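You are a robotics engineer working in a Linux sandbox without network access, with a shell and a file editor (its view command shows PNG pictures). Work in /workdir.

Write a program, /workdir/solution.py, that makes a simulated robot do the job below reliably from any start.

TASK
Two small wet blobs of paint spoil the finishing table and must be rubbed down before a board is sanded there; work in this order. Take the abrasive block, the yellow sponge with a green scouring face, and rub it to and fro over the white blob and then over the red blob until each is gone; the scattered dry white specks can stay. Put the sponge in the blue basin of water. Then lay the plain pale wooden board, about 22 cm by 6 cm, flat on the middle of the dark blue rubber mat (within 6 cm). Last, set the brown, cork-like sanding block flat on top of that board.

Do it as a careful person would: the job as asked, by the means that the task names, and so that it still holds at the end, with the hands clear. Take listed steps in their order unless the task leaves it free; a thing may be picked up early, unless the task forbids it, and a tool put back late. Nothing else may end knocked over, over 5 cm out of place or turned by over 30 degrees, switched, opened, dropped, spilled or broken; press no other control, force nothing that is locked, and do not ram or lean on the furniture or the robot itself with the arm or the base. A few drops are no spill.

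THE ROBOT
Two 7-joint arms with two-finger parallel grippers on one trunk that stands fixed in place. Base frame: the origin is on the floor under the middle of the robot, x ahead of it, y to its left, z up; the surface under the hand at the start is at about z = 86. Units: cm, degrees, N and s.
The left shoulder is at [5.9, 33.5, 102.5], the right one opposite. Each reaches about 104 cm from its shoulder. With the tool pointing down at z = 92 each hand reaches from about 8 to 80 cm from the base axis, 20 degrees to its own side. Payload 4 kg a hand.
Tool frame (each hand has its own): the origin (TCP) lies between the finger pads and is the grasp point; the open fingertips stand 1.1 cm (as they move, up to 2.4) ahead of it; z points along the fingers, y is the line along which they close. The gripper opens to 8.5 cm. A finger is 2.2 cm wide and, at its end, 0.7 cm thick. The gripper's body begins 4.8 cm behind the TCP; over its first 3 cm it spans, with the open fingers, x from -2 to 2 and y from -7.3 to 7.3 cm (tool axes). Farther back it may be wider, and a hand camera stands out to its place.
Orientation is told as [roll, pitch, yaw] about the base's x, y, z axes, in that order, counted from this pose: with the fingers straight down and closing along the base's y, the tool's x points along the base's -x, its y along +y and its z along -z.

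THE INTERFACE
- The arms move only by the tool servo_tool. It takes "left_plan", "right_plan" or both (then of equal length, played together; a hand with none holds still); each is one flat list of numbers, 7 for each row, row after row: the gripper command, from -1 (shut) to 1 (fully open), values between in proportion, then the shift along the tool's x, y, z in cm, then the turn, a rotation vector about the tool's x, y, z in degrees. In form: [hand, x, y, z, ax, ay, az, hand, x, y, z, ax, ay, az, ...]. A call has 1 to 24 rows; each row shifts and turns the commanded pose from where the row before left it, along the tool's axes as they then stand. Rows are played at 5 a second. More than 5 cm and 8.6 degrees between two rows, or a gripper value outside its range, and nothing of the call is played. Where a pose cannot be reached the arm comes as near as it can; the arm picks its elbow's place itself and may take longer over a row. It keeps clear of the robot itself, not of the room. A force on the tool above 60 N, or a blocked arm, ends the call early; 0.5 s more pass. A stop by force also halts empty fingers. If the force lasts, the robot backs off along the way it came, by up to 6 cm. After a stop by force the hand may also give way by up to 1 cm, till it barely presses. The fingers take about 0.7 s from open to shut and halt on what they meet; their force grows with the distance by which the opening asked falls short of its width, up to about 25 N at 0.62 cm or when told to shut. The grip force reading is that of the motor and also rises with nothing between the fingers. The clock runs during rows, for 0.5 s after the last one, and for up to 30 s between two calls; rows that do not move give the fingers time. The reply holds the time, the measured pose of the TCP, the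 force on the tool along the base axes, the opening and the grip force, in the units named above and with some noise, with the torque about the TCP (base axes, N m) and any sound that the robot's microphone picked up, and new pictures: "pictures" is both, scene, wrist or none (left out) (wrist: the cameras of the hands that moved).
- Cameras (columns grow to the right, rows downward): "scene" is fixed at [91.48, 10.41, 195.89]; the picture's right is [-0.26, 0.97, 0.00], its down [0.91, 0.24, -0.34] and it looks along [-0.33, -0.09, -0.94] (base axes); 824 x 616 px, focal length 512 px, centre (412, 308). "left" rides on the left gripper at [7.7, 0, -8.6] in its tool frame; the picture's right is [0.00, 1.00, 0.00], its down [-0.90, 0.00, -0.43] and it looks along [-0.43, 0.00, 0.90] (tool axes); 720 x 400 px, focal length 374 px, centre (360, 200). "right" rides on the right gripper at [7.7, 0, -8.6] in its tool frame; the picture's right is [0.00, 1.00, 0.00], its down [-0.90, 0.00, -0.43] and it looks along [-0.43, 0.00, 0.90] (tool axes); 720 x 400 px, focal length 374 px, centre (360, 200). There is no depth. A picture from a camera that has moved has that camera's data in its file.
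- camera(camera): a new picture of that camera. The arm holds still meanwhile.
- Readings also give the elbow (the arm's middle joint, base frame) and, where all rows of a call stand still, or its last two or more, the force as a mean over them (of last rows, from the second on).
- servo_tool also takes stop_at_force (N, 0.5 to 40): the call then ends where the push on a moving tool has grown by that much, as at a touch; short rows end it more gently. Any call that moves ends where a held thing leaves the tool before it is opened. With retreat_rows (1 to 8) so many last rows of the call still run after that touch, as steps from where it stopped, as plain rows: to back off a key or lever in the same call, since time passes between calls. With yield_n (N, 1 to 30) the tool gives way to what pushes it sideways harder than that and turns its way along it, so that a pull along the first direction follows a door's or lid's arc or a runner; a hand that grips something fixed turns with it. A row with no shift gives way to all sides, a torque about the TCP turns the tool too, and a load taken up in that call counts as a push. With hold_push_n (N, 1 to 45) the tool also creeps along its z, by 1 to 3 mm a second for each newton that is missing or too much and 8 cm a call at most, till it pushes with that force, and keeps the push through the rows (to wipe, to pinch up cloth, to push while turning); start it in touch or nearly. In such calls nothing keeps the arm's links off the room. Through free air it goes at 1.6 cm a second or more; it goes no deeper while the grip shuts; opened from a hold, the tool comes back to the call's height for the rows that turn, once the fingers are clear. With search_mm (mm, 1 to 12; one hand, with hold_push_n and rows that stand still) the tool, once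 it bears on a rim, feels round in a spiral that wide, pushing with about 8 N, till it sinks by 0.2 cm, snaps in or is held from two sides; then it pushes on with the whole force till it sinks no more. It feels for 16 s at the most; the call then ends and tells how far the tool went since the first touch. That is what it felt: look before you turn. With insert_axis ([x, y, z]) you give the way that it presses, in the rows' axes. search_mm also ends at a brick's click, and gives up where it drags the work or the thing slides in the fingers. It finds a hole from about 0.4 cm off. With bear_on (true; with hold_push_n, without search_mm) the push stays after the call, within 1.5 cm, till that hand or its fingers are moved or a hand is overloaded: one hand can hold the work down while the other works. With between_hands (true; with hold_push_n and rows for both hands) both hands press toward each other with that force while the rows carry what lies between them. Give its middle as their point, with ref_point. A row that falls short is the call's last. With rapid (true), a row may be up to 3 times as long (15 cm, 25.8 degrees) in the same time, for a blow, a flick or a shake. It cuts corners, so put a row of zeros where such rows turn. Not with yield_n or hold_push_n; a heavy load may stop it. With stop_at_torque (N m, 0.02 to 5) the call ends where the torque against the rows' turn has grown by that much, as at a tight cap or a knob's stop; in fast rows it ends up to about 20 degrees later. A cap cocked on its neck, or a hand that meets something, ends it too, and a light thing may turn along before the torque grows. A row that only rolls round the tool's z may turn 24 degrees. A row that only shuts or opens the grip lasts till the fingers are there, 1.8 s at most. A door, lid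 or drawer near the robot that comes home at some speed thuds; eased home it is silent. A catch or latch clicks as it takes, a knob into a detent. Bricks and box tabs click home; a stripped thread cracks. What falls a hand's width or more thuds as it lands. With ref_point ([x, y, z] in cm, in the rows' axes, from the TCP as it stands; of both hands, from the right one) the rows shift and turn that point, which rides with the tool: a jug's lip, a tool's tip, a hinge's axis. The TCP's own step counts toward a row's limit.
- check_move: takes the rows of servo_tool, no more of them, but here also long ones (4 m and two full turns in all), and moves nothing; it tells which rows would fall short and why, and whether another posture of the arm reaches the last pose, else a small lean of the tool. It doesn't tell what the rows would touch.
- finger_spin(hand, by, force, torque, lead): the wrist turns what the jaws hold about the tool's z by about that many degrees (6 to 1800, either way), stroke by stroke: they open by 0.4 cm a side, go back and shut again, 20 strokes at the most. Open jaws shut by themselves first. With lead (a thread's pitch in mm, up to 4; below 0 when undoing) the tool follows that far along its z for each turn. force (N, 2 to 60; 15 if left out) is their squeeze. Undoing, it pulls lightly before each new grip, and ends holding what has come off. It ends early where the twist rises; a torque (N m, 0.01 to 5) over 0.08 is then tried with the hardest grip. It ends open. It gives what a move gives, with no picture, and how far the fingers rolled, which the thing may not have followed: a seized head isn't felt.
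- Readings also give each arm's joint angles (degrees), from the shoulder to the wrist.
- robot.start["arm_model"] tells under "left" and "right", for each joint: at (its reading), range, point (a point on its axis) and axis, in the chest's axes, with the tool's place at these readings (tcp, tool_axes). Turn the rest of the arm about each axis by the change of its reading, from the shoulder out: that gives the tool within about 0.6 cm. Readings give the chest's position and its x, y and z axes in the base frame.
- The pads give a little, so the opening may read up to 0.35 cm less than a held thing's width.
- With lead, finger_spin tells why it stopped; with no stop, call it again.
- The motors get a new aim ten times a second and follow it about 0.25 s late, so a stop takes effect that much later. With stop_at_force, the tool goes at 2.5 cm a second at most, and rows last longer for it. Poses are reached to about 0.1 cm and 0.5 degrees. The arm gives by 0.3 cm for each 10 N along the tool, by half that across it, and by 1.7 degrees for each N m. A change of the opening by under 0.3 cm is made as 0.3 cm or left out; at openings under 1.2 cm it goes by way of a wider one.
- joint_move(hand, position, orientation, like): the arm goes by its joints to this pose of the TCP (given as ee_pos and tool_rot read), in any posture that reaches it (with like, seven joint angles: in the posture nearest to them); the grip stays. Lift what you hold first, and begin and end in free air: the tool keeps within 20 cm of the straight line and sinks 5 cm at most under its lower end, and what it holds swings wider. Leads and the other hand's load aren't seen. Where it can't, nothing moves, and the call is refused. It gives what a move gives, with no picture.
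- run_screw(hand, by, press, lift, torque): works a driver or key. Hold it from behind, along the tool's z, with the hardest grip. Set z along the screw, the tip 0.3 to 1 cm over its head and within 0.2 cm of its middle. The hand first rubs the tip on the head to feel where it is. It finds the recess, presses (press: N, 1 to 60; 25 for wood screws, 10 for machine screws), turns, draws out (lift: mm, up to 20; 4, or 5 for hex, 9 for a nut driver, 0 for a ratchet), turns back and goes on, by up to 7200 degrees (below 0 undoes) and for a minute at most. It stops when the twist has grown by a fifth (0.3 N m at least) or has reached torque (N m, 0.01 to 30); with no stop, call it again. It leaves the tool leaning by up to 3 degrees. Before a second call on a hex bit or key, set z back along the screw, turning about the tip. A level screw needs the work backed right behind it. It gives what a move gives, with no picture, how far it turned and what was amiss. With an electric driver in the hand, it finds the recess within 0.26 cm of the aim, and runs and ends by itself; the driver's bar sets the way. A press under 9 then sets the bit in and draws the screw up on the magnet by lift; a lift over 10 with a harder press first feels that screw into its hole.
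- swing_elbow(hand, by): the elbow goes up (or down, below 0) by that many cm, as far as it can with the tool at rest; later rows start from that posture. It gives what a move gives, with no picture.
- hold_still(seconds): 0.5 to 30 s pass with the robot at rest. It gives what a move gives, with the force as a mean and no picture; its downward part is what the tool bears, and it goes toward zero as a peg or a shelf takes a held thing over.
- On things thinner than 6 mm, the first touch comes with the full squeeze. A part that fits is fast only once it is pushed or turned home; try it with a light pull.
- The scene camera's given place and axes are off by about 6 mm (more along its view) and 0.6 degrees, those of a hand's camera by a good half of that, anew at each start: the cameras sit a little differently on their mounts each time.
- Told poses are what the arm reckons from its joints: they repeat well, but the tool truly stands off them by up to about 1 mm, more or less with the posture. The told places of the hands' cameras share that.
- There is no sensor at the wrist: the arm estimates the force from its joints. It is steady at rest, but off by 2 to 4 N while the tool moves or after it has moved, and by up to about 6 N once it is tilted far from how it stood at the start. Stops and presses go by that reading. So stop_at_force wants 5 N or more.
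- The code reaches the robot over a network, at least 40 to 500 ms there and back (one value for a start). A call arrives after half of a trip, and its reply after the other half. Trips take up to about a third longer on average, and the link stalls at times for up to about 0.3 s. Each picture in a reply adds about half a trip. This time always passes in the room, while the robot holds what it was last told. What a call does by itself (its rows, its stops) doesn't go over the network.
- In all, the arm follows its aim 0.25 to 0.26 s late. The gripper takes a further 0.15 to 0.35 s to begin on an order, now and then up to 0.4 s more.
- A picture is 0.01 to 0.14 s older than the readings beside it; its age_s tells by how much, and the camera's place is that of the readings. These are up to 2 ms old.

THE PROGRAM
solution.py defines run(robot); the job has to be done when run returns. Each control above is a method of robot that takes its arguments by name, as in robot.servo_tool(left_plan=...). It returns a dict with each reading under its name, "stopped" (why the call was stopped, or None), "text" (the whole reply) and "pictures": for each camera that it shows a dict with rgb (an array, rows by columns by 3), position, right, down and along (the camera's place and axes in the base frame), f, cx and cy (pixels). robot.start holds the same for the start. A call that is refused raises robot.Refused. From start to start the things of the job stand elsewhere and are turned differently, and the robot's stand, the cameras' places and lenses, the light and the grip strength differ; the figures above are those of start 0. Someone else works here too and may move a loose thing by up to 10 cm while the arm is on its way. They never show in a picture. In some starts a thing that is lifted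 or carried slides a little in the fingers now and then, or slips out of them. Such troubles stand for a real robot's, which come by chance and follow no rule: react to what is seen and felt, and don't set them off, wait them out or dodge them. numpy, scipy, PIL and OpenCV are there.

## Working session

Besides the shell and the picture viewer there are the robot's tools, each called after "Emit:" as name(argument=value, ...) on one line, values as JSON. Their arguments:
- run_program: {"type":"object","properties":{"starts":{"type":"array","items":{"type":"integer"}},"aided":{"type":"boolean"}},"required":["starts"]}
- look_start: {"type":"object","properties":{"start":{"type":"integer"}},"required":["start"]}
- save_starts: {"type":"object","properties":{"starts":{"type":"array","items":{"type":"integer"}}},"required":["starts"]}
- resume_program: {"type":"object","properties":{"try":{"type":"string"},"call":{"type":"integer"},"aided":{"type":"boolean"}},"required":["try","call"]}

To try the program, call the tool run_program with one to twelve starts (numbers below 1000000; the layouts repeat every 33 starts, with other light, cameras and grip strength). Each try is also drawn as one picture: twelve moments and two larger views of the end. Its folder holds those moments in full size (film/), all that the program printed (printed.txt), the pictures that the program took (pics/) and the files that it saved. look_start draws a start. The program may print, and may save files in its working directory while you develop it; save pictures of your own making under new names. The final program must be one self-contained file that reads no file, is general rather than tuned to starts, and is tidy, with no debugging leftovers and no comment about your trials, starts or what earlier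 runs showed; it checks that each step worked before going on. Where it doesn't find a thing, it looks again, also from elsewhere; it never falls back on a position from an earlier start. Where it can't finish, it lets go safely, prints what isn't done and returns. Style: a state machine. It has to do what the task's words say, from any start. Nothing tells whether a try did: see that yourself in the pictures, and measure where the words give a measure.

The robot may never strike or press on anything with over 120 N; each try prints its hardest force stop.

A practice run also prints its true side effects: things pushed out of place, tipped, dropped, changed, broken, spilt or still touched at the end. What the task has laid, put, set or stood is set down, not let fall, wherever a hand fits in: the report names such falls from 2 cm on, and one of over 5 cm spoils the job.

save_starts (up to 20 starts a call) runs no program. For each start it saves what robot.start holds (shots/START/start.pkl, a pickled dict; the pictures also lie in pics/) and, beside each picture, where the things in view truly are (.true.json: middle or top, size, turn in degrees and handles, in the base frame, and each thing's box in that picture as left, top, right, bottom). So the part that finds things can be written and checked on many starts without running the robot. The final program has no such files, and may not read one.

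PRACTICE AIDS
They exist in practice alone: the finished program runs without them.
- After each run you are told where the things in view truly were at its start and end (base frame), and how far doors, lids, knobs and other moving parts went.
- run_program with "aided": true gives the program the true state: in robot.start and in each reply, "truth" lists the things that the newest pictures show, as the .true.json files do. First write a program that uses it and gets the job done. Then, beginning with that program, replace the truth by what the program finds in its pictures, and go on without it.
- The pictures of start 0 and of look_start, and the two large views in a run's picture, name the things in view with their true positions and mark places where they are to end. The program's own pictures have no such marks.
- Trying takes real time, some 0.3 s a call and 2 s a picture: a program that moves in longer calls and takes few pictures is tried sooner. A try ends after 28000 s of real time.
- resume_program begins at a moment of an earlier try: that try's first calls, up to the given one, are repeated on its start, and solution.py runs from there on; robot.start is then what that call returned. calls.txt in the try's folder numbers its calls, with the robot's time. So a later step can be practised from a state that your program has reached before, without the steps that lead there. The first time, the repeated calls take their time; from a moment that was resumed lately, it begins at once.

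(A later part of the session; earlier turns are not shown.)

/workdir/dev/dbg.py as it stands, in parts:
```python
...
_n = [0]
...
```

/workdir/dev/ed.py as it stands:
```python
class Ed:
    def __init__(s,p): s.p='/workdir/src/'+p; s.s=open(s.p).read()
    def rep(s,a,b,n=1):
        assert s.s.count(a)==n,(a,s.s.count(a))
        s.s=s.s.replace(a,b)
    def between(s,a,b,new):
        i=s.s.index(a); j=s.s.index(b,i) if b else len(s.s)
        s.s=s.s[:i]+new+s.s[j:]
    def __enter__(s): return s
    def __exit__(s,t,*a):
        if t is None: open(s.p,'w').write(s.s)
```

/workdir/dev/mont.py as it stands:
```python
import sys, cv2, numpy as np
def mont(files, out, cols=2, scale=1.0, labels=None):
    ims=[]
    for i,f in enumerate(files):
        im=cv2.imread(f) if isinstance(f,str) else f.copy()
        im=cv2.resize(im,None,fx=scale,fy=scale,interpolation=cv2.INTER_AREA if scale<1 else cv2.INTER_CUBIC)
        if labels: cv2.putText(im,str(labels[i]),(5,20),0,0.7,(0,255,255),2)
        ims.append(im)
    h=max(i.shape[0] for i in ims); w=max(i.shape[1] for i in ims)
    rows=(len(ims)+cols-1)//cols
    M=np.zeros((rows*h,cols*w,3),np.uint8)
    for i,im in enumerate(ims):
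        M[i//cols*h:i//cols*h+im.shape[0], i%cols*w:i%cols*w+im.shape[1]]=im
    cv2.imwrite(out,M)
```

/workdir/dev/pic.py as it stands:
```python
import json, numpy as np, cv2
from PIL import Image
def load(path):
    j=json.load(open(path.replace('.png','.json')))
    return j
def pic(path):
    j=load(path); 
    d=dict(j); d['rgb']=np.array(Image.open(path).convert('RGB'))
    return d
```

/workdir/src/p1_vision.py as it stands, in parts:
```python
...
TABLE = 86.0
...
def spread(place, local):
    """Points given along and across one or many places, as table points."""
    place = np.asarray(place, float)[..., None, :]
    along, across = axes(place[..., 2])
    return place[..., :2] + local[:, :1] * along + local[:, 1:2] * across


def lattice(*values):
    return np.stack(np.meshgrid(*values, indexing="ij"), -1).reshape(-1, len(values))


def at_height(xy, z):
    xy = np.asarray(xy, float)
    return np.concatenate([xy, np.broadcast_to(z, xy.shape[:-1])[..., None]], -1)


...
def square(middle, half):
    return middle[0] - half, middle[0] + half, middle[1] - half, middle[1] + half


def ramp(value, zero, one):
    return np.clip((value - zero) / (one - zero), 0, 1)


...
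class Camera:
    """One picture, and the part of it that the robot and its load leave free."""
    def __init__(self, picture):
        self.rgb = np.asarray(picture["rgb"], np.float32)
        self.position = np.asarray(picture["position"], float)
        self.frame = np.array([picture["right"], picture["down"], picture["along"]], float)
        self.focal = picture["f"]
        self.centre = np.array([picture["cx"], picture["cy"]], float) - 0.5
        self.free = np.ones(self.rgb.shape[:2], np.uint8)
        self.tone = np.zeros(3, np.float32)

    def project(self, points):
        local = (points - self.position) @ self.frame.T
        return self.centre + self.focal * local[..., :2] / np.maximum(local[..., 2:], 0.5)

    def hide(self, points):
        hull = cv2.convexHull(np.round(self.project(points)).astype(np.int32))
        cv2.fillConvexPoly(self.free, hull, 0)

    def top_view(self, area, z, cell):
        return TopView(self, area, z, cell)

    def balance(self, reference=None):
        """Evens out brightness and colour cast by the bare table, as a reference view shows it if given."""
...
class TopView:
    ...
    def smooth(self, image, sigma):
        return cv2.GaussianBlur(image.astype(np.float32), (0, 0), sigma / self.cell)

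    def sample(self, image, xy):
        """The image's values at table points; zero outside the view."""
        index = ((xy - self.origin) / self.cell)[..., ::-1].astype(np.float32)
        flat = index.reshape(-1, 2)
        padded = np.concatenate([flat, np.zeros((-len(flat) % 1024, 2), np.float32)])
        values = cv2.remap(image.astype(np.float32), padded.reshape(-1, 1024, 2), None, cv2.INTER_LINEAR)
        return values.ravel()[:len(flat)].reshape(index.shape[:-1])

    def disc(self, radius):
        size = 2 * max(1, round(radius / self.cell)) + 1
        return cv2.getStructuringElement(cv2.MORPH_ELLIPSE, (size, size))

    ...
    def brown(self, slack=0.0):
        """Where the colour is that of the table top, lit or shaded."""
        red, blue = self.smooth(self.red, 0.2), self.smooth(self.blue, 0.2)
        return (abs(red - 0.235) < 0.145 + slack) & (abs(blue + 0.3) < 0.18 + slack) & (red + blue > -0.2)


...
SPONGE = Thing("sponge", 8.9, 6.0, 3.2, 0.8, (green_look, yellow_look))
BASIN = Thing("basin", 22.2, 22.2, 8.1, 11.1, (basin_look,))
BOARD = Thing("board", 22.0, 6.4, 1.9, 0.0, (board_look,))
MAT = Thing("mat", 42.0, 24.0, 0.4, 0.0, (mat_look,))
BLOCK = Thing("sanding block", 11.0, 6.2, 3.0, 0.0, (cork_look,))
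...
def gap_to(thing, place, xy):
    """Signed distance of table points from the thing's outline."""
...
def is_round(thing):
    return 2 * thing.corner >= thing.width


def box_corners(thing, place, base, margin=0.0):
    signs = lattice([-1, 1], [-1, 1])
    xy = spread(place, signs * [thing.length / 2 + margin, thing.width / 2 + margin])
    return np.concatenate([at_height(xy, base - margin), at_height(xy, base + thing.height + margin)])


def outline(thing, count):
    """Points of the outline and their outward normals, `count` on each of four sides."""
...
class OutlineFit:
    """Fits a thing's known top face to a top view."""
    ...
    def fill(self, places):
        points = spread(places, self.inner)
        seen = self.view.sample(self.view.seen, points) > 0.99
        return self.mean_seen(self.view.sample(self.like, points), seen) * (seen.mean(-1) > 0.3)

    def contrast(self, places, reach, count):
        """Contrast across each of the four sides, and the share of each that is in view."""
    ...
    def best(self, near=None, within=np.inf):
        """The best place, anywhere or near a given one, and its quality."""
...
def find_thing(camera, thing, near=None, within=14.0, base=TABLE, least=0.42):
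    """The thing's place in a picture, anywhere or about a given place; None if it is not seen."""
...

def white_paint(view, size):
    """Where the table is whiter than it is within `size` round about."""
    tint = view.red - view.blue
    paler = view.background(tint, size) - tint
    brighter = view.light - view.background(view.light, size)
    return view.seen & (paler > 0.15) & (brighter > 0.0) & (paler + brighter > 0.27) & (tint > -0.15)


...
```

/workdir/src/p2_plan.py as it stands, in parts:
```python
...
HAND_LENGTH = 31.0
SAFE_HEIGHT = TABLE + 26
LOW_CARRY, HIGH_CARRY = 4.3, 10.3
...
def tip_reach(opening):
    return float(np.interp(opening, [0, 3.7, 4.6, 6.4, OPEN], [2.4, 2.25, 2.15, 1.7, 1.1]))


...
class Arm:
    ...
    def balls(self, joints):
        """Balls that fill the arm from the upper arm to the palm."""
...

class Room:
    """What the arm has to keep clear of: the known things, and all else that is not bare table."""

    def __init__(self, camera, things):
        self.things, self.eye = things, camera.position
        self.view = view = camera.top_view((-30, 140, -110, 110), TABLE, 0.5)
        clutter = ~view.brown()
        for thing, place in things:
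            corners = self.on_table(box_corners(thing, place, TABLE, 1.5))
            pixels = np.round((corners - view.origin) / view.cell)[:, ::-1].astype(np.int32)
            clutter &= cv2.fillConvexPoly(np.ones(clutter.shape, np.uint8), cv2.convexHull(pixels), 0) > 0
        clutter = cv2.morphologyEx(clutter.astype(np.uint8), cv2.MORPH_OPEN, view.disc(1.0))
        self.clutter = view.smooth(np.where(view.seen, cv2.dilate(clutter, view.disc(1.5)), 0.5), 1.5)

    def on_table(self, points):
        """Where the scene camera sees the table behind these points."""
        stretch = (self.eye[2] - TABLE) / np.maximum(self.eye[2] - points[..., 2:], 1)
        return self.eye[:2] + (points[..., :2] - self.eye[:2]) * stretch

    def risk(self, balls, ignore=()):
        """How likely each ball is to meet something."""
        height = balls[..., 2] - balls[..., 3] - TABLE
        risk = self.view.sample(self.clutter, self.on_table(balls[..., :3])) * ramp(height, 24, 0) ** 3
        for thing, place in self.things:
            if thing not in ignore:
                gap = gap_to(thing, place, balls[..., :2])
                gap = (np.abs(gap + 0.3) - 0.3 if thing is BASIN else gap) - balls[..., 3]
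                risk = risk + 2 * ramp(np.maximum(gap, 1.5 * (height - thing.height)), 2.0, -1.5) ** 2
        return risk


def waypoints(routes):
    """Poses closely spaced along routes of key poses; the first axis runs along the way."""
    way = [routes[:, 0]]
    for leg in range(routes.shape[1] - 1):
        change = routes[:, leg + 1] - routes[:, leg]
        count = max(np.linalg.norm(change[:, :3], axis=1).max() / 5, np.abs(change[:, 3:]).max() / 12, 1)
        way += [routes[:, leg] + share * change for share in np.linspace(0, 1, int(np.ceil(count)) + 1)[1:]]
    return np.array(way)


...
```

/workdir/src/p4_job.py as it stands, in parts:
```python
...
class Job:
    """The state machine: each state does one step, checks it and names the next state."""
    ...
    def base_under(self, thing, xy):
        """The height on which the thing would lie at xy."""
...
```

View /workdir/view/a.png

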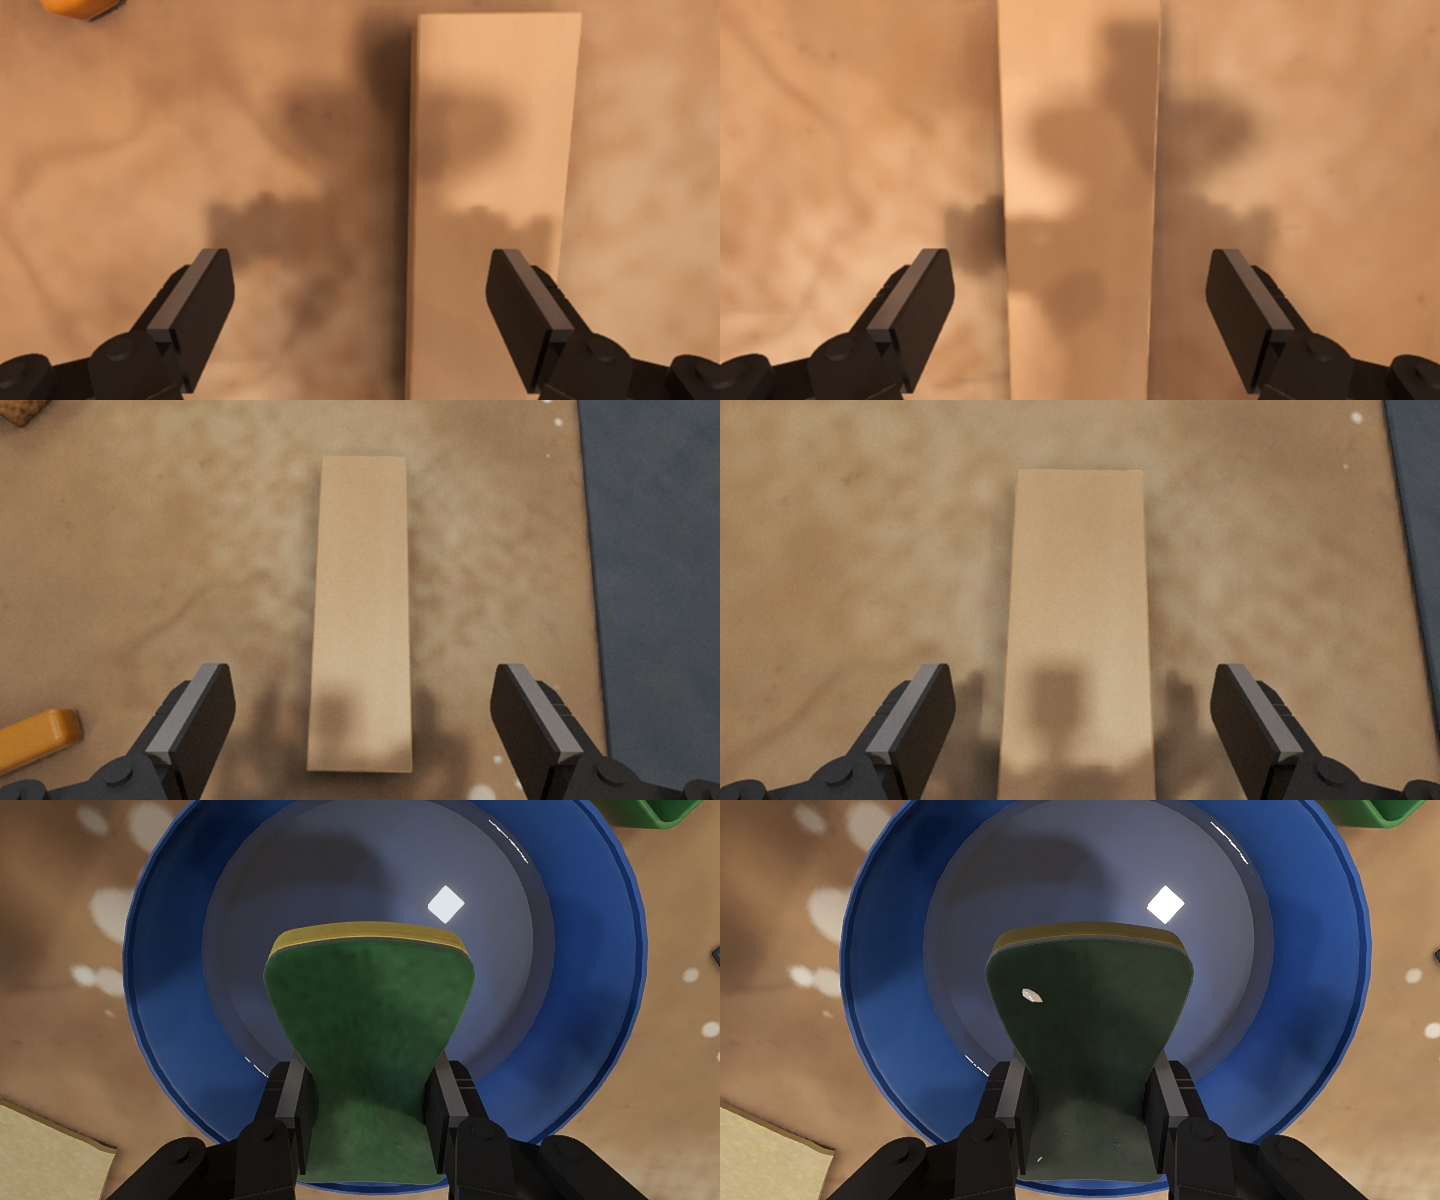

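```bash
cd /workdir && cat >> dev/dbg.py <<'E'
import pickle
_spot2 = Job.spot
def spot2(self, camera, thing, near, *a, **k):
    p = _spot2(self, camera, thing, near, *a, **k)
    if camera.rgb.shape[0] == 400 or p is None:
        d = dict(camera.__dict__); d["rgb"] = cv2.imencode(".png", camera.rgb.astype(np.uint8))[1]; d["free"] = cv2.imencode(".png", camera.free)[1]
        pickle.dump((d, thing.name, np.array(near), self.base_under(thing, near), p), open("look_%03d_%s.pkl" % (_n[0], thing.name[-5:].strip()), "wb"))
    return p
Job.spot = spot2
E
cat > dev/replay.py <<'E'
import sys,glob,re,pickle,json; sys.path.insert(0,'/workdir/dev')
exec(open('/workdir/src/p1_vision.py').read()+open('/workdir/src/p2_plan.py').read()+open('/workdir/src/p3_body.py').read())
from pic import pic
from mont import mont
np.set_printoptions(precision=2,suppress=True,linewidth=200)
def ref_of(run):
    c=Camera(pic(sorted(glob.glob(run+'/pics/*_scene.png'))[1])); return c.balance()
def handcam(path,ref,half=4.25):
    c=Camera(pic(path))
    right,down,along=c.frame
    x=-0.9*down-0.43*along; z=-0.43*down+0.9*along; x/=np.linalg.norm(x); z/=np.linalg.norm(z)
    tool=np.stack([x,right,z],1); position=c.position-tool@[7.7,0,-8.6]
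    finger = np.concatenate([lattice([-1.5, 1.5], [half - 0.5, half + 1.3], [tip_reach(2 * half) + 0.4]), lattice([-2.4, 2.4], [half - 0.5, 8.0], [-3.0, -5.0])])
    for side in (-1,1): c.hide(position + (finger * [1, side, 1]) @ tool.T)
    c.balance(ref); return c
def draw(c,thing,place,base,im=None,col=(0,0,255)):
    if im is None: im=c.rgb.astype(np.uint8)[...,::-1].copy(); im[c.free==0]//=2
    if place is not None:
        for q in c.project(at_height(spread(place,outline(thing,12)[0]),base+thing.height)): cv2.circle(im,tuple(int(round(v)) for v in q),1,col,-1)
    return im
E
cat > dev/t4.py <<'E'
from replay import *
cases=[('012_start2','146_right',[60.9,-20.1,88.7]),('012_start2','144_right',[60.9,-20.1,88.7]),('012_start28','170_left',[71,7.3,1]),('008_start0','172_right',[60.3,-21.7,60.3])]
ims=[]
for r,n,tr in cases:
    c=handcam(f'runs/{r}/pics/{n}.png',ref_of('runs/'+r)); tr=np.array(tr)
    v=c.top_view(square(tr,18),TABLE+1.9,0.15); f=OutlineFit(v,BOARD,board_look)
    p,q=f.best(tr,2.5); print(r,n,c.tone,p,q,f.contrast(tr[None],0.5,12),f.fill(tr[None]))
    ims+=[cv2.cvtColor((np.clip(x,0,1)*255*v.seen).astype(np.uint8),cv2.COLOR_GRAY2BGR) for x in (f.like,(f.measure-31)/8,(v.red-0.0)/0.4,(v.blue+0.5)/0.4)]
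mont(ims,'view/a.png',4,1.5)
E
cd /workdir && PYTHONPATH=dev python3 dev/t4.py
```

```text
Traceback (most recent call last):
  File "/workdir/dev/t4.py", line 1, in <module>
    from replay import *
  File "/workdir/dev/replay.py", line 2, in <module>
    exec(open('/workdir/src/p1_vision.py').read()+open('/workdir/src/p2_plan.py').read()+open('/workdir/src/p3_body.py').read())
    ~~~~^^^^^^^^^^^^^^^^^^^^^^^^^^^^^^^^^^^^^^^^^^^^^^^^^^^^^^^^^^^^^^^^^^^^^^^^^^^^^^^^^^^^^^^^^^^^^^^^^^^^^^^^^^^^^^^^^^^^^^^^
  File "<string>", line 9, in <module>
ModuleNotFoundError: No module named 'cv2'
```

View /workdir/view/a.png

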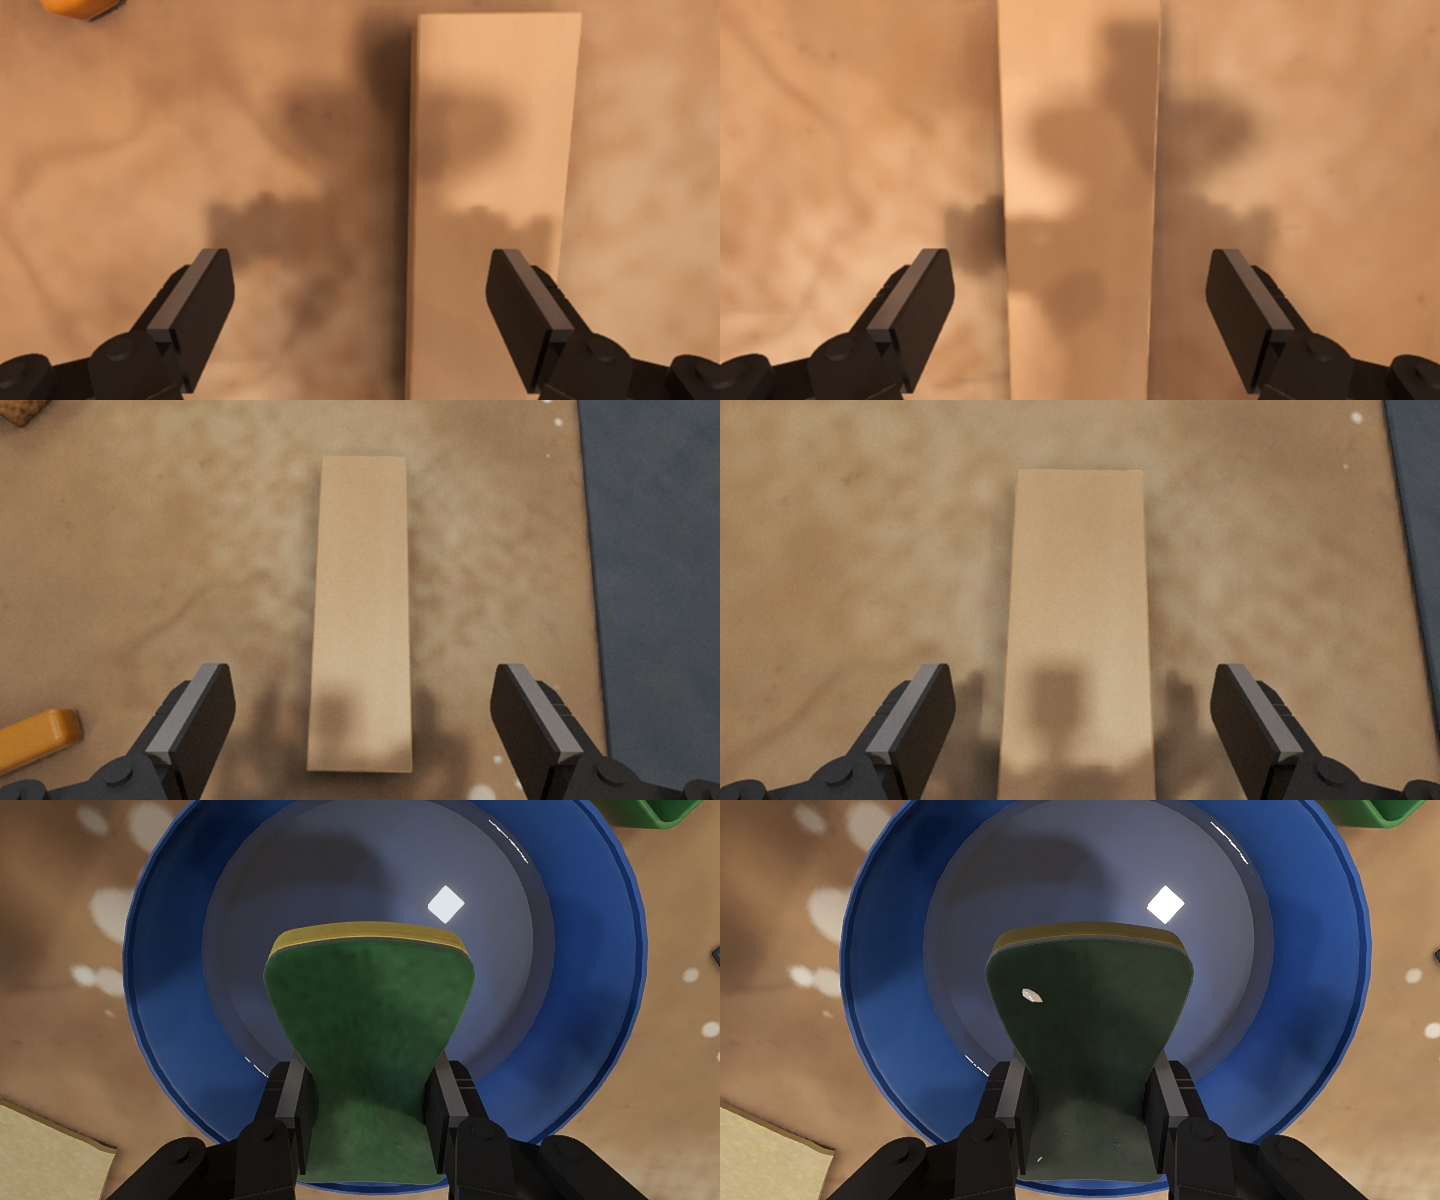

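```bash
cd /workdir && python3 dev/t4.py
```

```text
012_start2 146_right [0.15 0.01 0.01] [ 59.83 -19.6    3.97] 0.18587631926664874 (array([[0.32, 0.94, 0.  , 0.87]]), array([[1.  , 0.67, 0.  , 0.67]])) [1.]
012_start2 144_right [0.14 0.02 0.  ] [ 60.9  -20.08  88.62] 0.6757809102535248 (array([[0.41, 0.96, 1.  , 0.93]]), array([[1., 1., 1., 1.]])) [0.99]
012_start28 170_left [ 0.16 -0.13  0.1 ] [ 69.76   4.96 113.48] 0.31117262401183443 (array([[0.  , 0.86, 0.  , 0.45]]), array([[0.  , 0.75, 0.  , 0.75]])) [1.]
008_start0 172_right [ 0.01 -0.01  0.02] [ 60.41 -21.81  60.85] 0.8270955694404741 (array([[0.88, 0.99, 0.  , 1.  ]]), array([[1.  , 0.75, 0.  , 0.75]])) [0.95]
```

```bash
cd /workdir && python3 - <<'E'
import sys; sys.path.insert(0,'/workdir/dev')
from ed import Ed
with Ed('p1_vision.py') as e:
    e.rep('''def white_paint(view, size):''','''def crisp_edges(colours, seen):
    """How crisp a step lies between the columns of an image, from 0 to 1; and where that is known."""
    across = np.array([[0.3, 0, 0, -0.5, -0.5, 0, 0.5, 0.5, 0, 0, -0.3]], np.float32) * [1, 1, 1, 1, 1, 0, 1, 1, 1, 1, 1]
    step = np.linalg.norm(cv2.blur(cv2.filter2D(colours, -1, across), (1, 15)), axis=-1)
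    return step / (step + 0.025), cv2.erode(seen.astype(np.uint8), np.ones((15, 11), np.uint8))


def trace_edges(camera, thing, near, base, verbose=False):
    """The place of a plain thing close to an expected one, by its straight edges; shadows are too soft to count."""
    cell, play = 0.1, 25
    half = np.round(np.array([thing.length, thing.width]) / 2 / cell).astype(int)
    view = camera.top_view(square(near, thing.length / 2 + 5), base + thing.height, cell)
    ticks = [np.arange(-size, size + 1) * cell for size in half + play + 8]
    middle = np.s_[half[0] + 8:-half[0] - 8, half[1] + 8:-half[1] - 8]
    offsets = lattice(*ticks).reshape(len(ticks[0]), -1, 2)[middle]
    best, best_score = None, 0.0
    for yaw in near[2] + np.arange(-8, 8.1, 0.5):
        points = spread([*near[:2], yaw], lattice(*ticks)).reshape(len(ticks[0]), -1, 2)
        colours, seen = view.sample(view.colours(), points), view.sample(view.seen, points) > 0.99
        sides = []
        for axis, turned in enumerate((lambda image: image, lambda image: image.swapaxes(0, 1).copy())):
            crisp, known = crisp_edges(turned(colours), turned(seen))
            evidence = cv2.blur((crisp - 0.35) * known, (1, 2 * half[axis] - 9))
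            sides += [turned(np.roll(evidence, way * half[1 - axis], 1))[middle] for way in (-1, 1)]
        score = 2 * (sides[0] + sides[1]) + sides[2] + sides[3] - 0.01 * np.linalg.norm(offsets, axis=-1)
        score *= (np.minimum(sides[0], sides[1]) > 0.06) & (np.minimum(sides[2], sides[3]) > -0.06)
        at = np.unravel_index(score.argmax(), score.shape)
        if score[at] > best_score:
            best, best_score = np.array([*spread([*near[:2], yaw], offsets[at][None])[0], yaw]), score[at]
            info = [s[at] for s in sides]
    if verbose and best is not None: print(np.array(info), best_score, end=" ")
    return best


def white_paint(view, size):''')
    e.rep('''        values = cv2.remap(image.astype(np.float32), padded.reshape(-1, 1024, 2), None, cv2.INTER_LINEAR)
        return values.ravel()[:len(flat)].reshape(index.shape[:-1])''','''        values = cv2.remap(image.astype(np.float32), padded.reshape(-1, 1024, 2), None, cv2.INTER_LINEAR)
        return values.reshape(len(padded), -1)[:len(flat)].reshape(index.shape[:-1] + image.shape[2:])''')
E
cat > dev/t5.py <<'E'
from replay import *
import time
cases=[('012_start2','146_right',[60.7,-19.8,88],86),('012_start2','144_right',[60.7,-19.8,88],86),('012_start28','170_left',[70.6,7.3,1],86),('012_start28','168_left',[70.6,7.3,1],86),('012_start28','160_left',[73,17,0],86),('012_start28','158_left',[73,17,0],86),('010_start28','134_left',[73,17,0],86),('008_start0','172_right',[59.8,-21.8,60],86),('010_start3','191_right',[87,-13.2,17],86.4),('010_start3','224_right',[87,-13.2,17],86.4),('010_start3','136_right',[54.1,-26.4,93],86),('010_start3','134_right',[54.1,-26.4,93],86)]
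ims=[]
for r,n,tr,base in cases:
    c=handcam(f'runs/{r}/pics/{n}.png',ref_of('runs/'+r)); tr=np.array(tr,float); t=time.time()
    p=trace_edges(c,BOARD,tr+[0.8,-0.7,2],base,True); print(r,n,None if p is None else p-tr,'%.1fs'%(time.time()-t))
    ims.append(draw(c,BOARD,p,base))
    for d in ([5,0],[-5,0],[0,5],[0,-6.4],[9,0],[-9,0]):
        q=trace_edges(c,BOARD,np.array([*spread(tr,np.array([d],float))[0],tr[2]]),base)
        if q is not None: print('    false accept',d,q-tr)
mont(ims,'view/a.png',3,0.75)
E
python3 dev/t5.py
```

```text
[0.34 0.32 0.42 0.  ] 1.7453707322421628 012_start2 146_right [ 0.21 -0.28  0.5 ] 0.1s
    false accept [5, 0] [0.46 7.39 0.  ]
    false accept [9, 0] [0.39 7.99 0.5 ]
    false accept [-9, 0] [  0.19 -10.09   2.  ]
[0.55 0.49 0.33 0.58] 2.986342371323848 012_start2 144_right [ 0.21 -0.38  0.5 ] 0.1s
[0.37 0.37 0.   0.  ] 1.4834705028533937 012_start28 170_left [0.78 0.2  0.  ] 0.1s
    false accept [5, 0] [4.8  0.28 0.  ]
    false accept [-5, 0] [-4.7   0.12  0.  ]
    false accept [-9, 0] [-8.9  -0.05  1.  ]
[0.54 0.51 0.54 0.36] 3.004590851737165 012_start28 168_left [ 0.19 -0.01  0.  ] 0.1s
    false accept [9, 0] [11.3  0.2  0. ]
    false accept [-9, 0] [-10.6   -0.18   0.  ]
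012_start28 160_left None 0.1s
    false accept [0, -6.4] [-1.4 -5.3  0. ]
[0.56 0.55 0.56 0.38] 3.1302977628242012 012_start28 158_left [0.2 0.  0. ] 0.1s
    false accept [-9, 0] [-9.59 -0.24  3.5 ]
[0.51 0.56 0.55 0.35] 3.0418118066321846 010_start28 134_left [0.2 0.  0. ] 0.1s
[0.4  0.39 0.49 0.  ] 2.0607613178594937 008_start0 172_right [0.52 0.03 0.5 ] 0.1s
    false accept [5, 0] [2.85 4.13 0.5 ]
    false accept [9, 0] [3.65 5.64 1.  ]
    false accept [-9, 0] [-3.33 -7.28  2.5 ]
[0.39 0.47 0.   0.  ] 1.7269257984161377 010_start3 191_right [ 0.69 -0.32 -0.5 ] 0.1s
    false accept [5, 0] [3.21 0.46 0.  ]
    false accept [0, 5] [-3.45  5.1   0.5 ]
[0.38 0.48 0.   0.  ] 1.714268871307373 010_start3 224_right [ 0.68 -0.32  0.  ] 0.1s
    false accept [5, 0] [3.3  0.49 0.  ]
    false accept [0, 5] [-3.47  5.23 -0.5 ]
[0.4  0.42 0.53 0.  ] 2.153685809266759 010_start3 136_right [-0.01 -0.33 -1.  ] 0.1s
    false accept [5, 0] [-0.26  4.99 -1.  ]
    false accept [9, 0] [-0.32  7.49 -1.  ]
    false accept [-9, 0] [ 0.61 -9.48  1.5 ]
[0.58 0.58 0.53 0.55] 3.3805806647660264 010_start3 134_right [-0.01 -0.33 -1.  ] 0.1s
    false accept [5, 0] [-0.43  5.5  -6.5 ]
```

```bash
cd /workdir && sed -i 's/(crisp - 0.35) \* known/(crisp - 0.52) * known/; s/sides\[1\]) > 0.06)/sides[1]) > 0.08)/; s/sides\[3\]) > -0.06)/sides[3]) > -0.04)/' src/p1_vision.py && python3 dev/t5.py
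cat > dev/t6.py <<'E'
from replay import *
for r,n,tr in [('012_start2','105_left',[66,22.1,0]),('012_start2','116_left',[66,22.1,0])]:
    c=handcam(f'runs/{r}/pics/{n}.png',ref_of('runs/'+r),1.9); tr=np.array(tr,float)
    right,down,along=c.frame; h=np.degrees(np.arctan2(right[0],-right[1]))
    x=-0.9*down-0.43*along; z=-0.43*down+0.9*along; position=c.position-np.stack([x,right,z],1)@[7.7,0,-8.6]
    c.hide(box_corners(SPONGE,[*position[:2],h],position[2]-3.15,0.6))
    v=c.top_view(square(tr,18),TABLE+8.1,0.4); f=OutlineFit(v,BASIN,basin_look)
    print(position,f.best(tr,2.5),f.contrast(tr[None],1,12),f.fill(tr[None]))
    ims=[draw(c,BASIN,tr,86)]+[cv2.resize(cv2.cvtColor((np.clip(x,0,1)*255*v.seen).astype(np.uint8),cv2.COLOR_GRAY2BGR),(400,400)) for x in (f.like,f.measure)]
mont(ims,'view/a.png',3,0.8)
E
python3 dev/t6.py
```

```text
[0.23 0.21 0.25 0.  ] 1.1338542565646725 012_start2 146_right [ 0.21 -0.28  0.5 ] 0.1s
    false accept [5, 0] [0.37 4.99 0.  ]
    false accept [9, 0] [0.39 7.99 0.5 ]
[0.38 0.32 0.16 0.41] 1.9663423903973347 012_start2 144_right [ 0.21 -0.38  0.5 ] 0.1s
[0.25 0.25 0.   0.  ] 0.9903900060653686 012_start28 170_left [0.78 0.2  0.  ] 0.1s
    false accept [5, 0] [4.8  0.28 0.  ]
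    false accept [-9, 0] [-8.86 -0.55  4.5 ]
[0.37 0.34 0.37 0.19] 1.984590751601362 012_start28 168_left [ 0.19 -0.01  0.  ] 0.1s
012_start28 160_left None 0.1s
    false accept [0, -6.4] [-1.4 -5.3  0. ]
[0.39 0.38 0.39 0.21] 2.1102977818976876 012_start28 158_left [0.2 0.  0. ] 0.1s
[0.34 0.39 0.38 0.18] 2.021811587287092 010_start28 134_left [0.2 0.  0. ] 0.1s
[0.28 0.27 0.32 0.  ] 1.4202399107321133 008_start0 172_right [0.52 0.03 0.5 ] 0.1s
    false accept [5, 0] [2.85 4.13 0.5 ]
    false accept [9, 0] [3.76 5.68 0.5 ]
[0.28 0.34 0.   0.  ] 1.2337198934555054 010_start3 191_right [ 0.68 -0.32  0.  ] 0.1s
    false accept [5, 0] [3.21 0.46 0.  ]
    false accept [0, 5] [-3.45  5.1   0.5 ]
[0.27 0.34 0.   0.  ] 1.2227998456954956 010_start3 224_right [ 0.68 -0.32  0.  ] 0.1s
    false accept [5, 0] [3.3  0.49 0.  ]
    false accept [0, 5] [-3.48  5.19  0.5 ]
[0.28 0.3  0.36 0.  ] 1.5002734671952254 010_start3 136_right [-0.01 -0.33 -1.  ] 0.1s
    false accept [5, 0] [-0.26  4.99 -1.  ]
    false accept [9, 0] [-0.39  7.59  0.5 ]
[0.41 0.41 0.36 0.38] 2.3605806838395127 010_start3 134_right [-0.01 -0.33 -1.  ] 0.1s
[65.53 22.78 99.51] (array([65.8 , 21.73, -6.86]), 0.6901334915310143) (array([[0.88, 0.83, 0.  , 0.89]]), array([[0.42, 0.5 , 0.  , 0.17]])) [0.77]
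[65.52 22.72 99.29] (array([65.55, 21.52, -3.43]), 0.0) (array([[0.88, 0.82, 0.  , 0.89]]), array([[0.42, 0.5 , 0.  , 0.17]])) [0.74]
```

View /workdir/view/a.png

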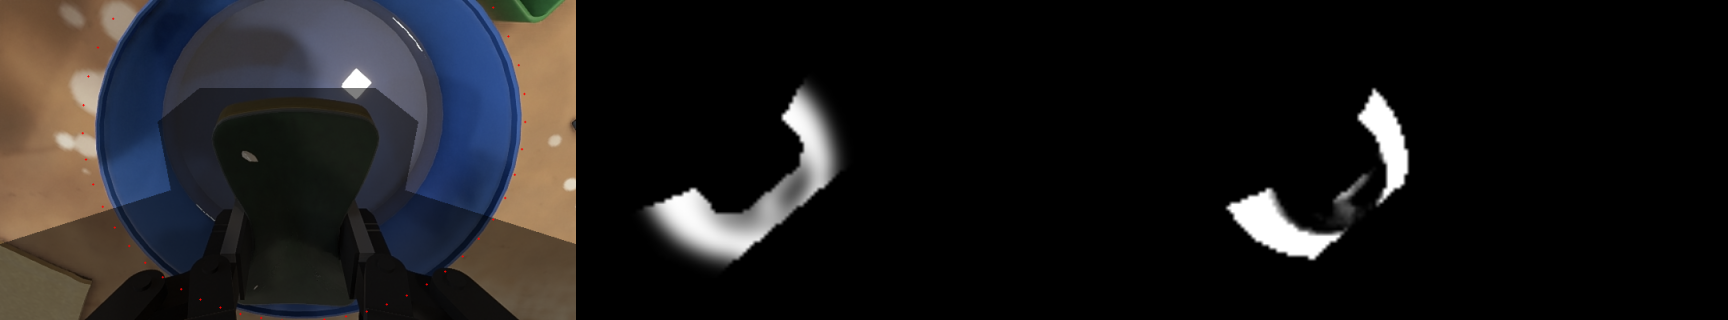

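```bash
cd /workdir && python3 - <<'E'
import sys; sys.path.insert(0,'/workdir/dev')
from ed import Ed
with Ed('p1_vision.py') as e:
    e.rep(" * [1, 1, 1, 1, 1, 0, 1, 1, 1, 1, 1]","")
    e.rep("def trace_edges(camera, thing, near, base, verbose=False):","def trace_edges(camera, thing, near, base):")
    e.rep('''            info = [s[at] for s in sides]
    if verbose and best is not None: print(np.array(info), best_score, end=" ")
''','')
    e.rep("* (seen.mean(-1) > 0.3)","* (seen.mean(-1) > (0.1 if is_round(self.thing) else 0.3))")
    e.rep('''        self.tone = np.zeros(3, np.float32)
''','''        self.tone = np.zeros(3, np.float32)
        self.is_close = self.position[2] < TABLE + 60
''')
with Ed('p2_plan.py') as e:
    e.rep("SAFE_HEIGHT = TABLE + 26","TALLEST = 28.0\nSAFE_HEIGHT = TABLE + TALLEST + 4")
    e.between("class Room:","def waypoints",'''class Room:
    """What the arm has to keep clear of: the known things, and all else that is not bare table.

    Slender clutter counts as low.  Bulky clutter, and what is out of view, may be tall.
    """

    def __init__(self, camera, things):
        self.things, self.eye = things, camera.position
        self.view = view = camera.top_view((-30, 140, -110, 110), TABLE, 0.5)
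        clutter = ~view.brown() | ~view.seen
        for thing, place in things:
            corners = self.on_table(box_corners(thing, place, TABLE, 1.5))
            pixels = np.round((corners - view.origin) / view.cell)[:, ::-1].astype(np.int32)
            clutter &= cv2.fillConvexPoly(np.ones(clutter.shape, np.uint8), cv2.convexHull(pixels), 0) > 0
        clutter = cv2.morphologyEx(clutter.astype(np.uint8), cv2.MORPH_OPEN, view.disc(1.0))
        self.clutter = view.smooth(cv2.dilate(clutter, view.disc(1.5)), 1.5)
        clutter = cv2.morphologyEx(clutter, cv2.MORPH_CLOSE, view.disc(1.0)) * (view.xy[..., 0] > 20)
        bulky = cv2.morphologyEx(clutter, cv2.MORPH_OPEN, view.disc(4.5))
        self.to_bulky = cv2.distanceTransform(1 - bulky, cv2.DIST_L2, 5) * view.cell

    def on_table(self, points):
        """Where the scene camera sees the table behind these points."""
        stretch = (self.eye[2] - TABLE) / np.maximum(self.eye[2] - points[..., 2:], 1)
        return self.eye[:2] + (points[..., :2] - self.eye[:2]) * stretch

    def risk(self, balls, ignore=()):
        """How likely each ball is to meet something."""
        view, foot, radius = self.view, balls[..., :2], balls[..., 3]
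        height = balls[..., 2] - radius - TABLE
        risk = view.sample(self.clutter, self.on_table(balls[..., :3])) * ramp(height, 24, 0) ** 3
        behind = self.on_table(at_height(foot, TABLE + height))
        gap = np.maximum(view.sample(self.to_bulky, foot), view.sample(self.to_bulky, behind)) - radius
        risk = risk + 3 * ramp(np.maximum(gap, height - TALLEST), 3.0, -3.0) ** 2
        for thing, place in self.things:
            if thing not in ignore:
                gap = gap_to(thing, place, foot)
                gap = (np.abs(gap + 0.3) - 0.3 if thing is BASIN else gap) - radius
                risk = risk + 2 * ramp(np.maximum(gap, 1.5 * (height - thing.height)), 2.0, -1.5) ** 2
        return risk


''')
E
cat > dev/t7.py <<'E'
from replay import *
ims=[]
for r in ['010_start0','010_start3','012_start14','012_start28','012_start2','012_start5']:
    c=Camera(pic(f'runs/{r}/pics/013_scene.png')); c.balance()
    th=[(t,find_thing(c,t)) for t in (MAT,BASIN,BOARD,BLOCK,SPONGE)]
    R=Room(c,th); v=R.view
    px=c.project(at_height(v.xy,TABLE)).astype(np.float32)
    im=cv2.remap(c.rgb,px,None,cv2.INTER_LINEAR).astype(np.uint8)[...,::-1].copy()
    im[R.to_bulky==0,2]=255; im[...,0]=np.maximum(im[...,0],(R.clutter*160).astype(np.uint8))
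    ims.append(im)
mont(ims,'view/a.png',3,1.2)
E
python3 dev/t7.py
```

```text
(no output)
```

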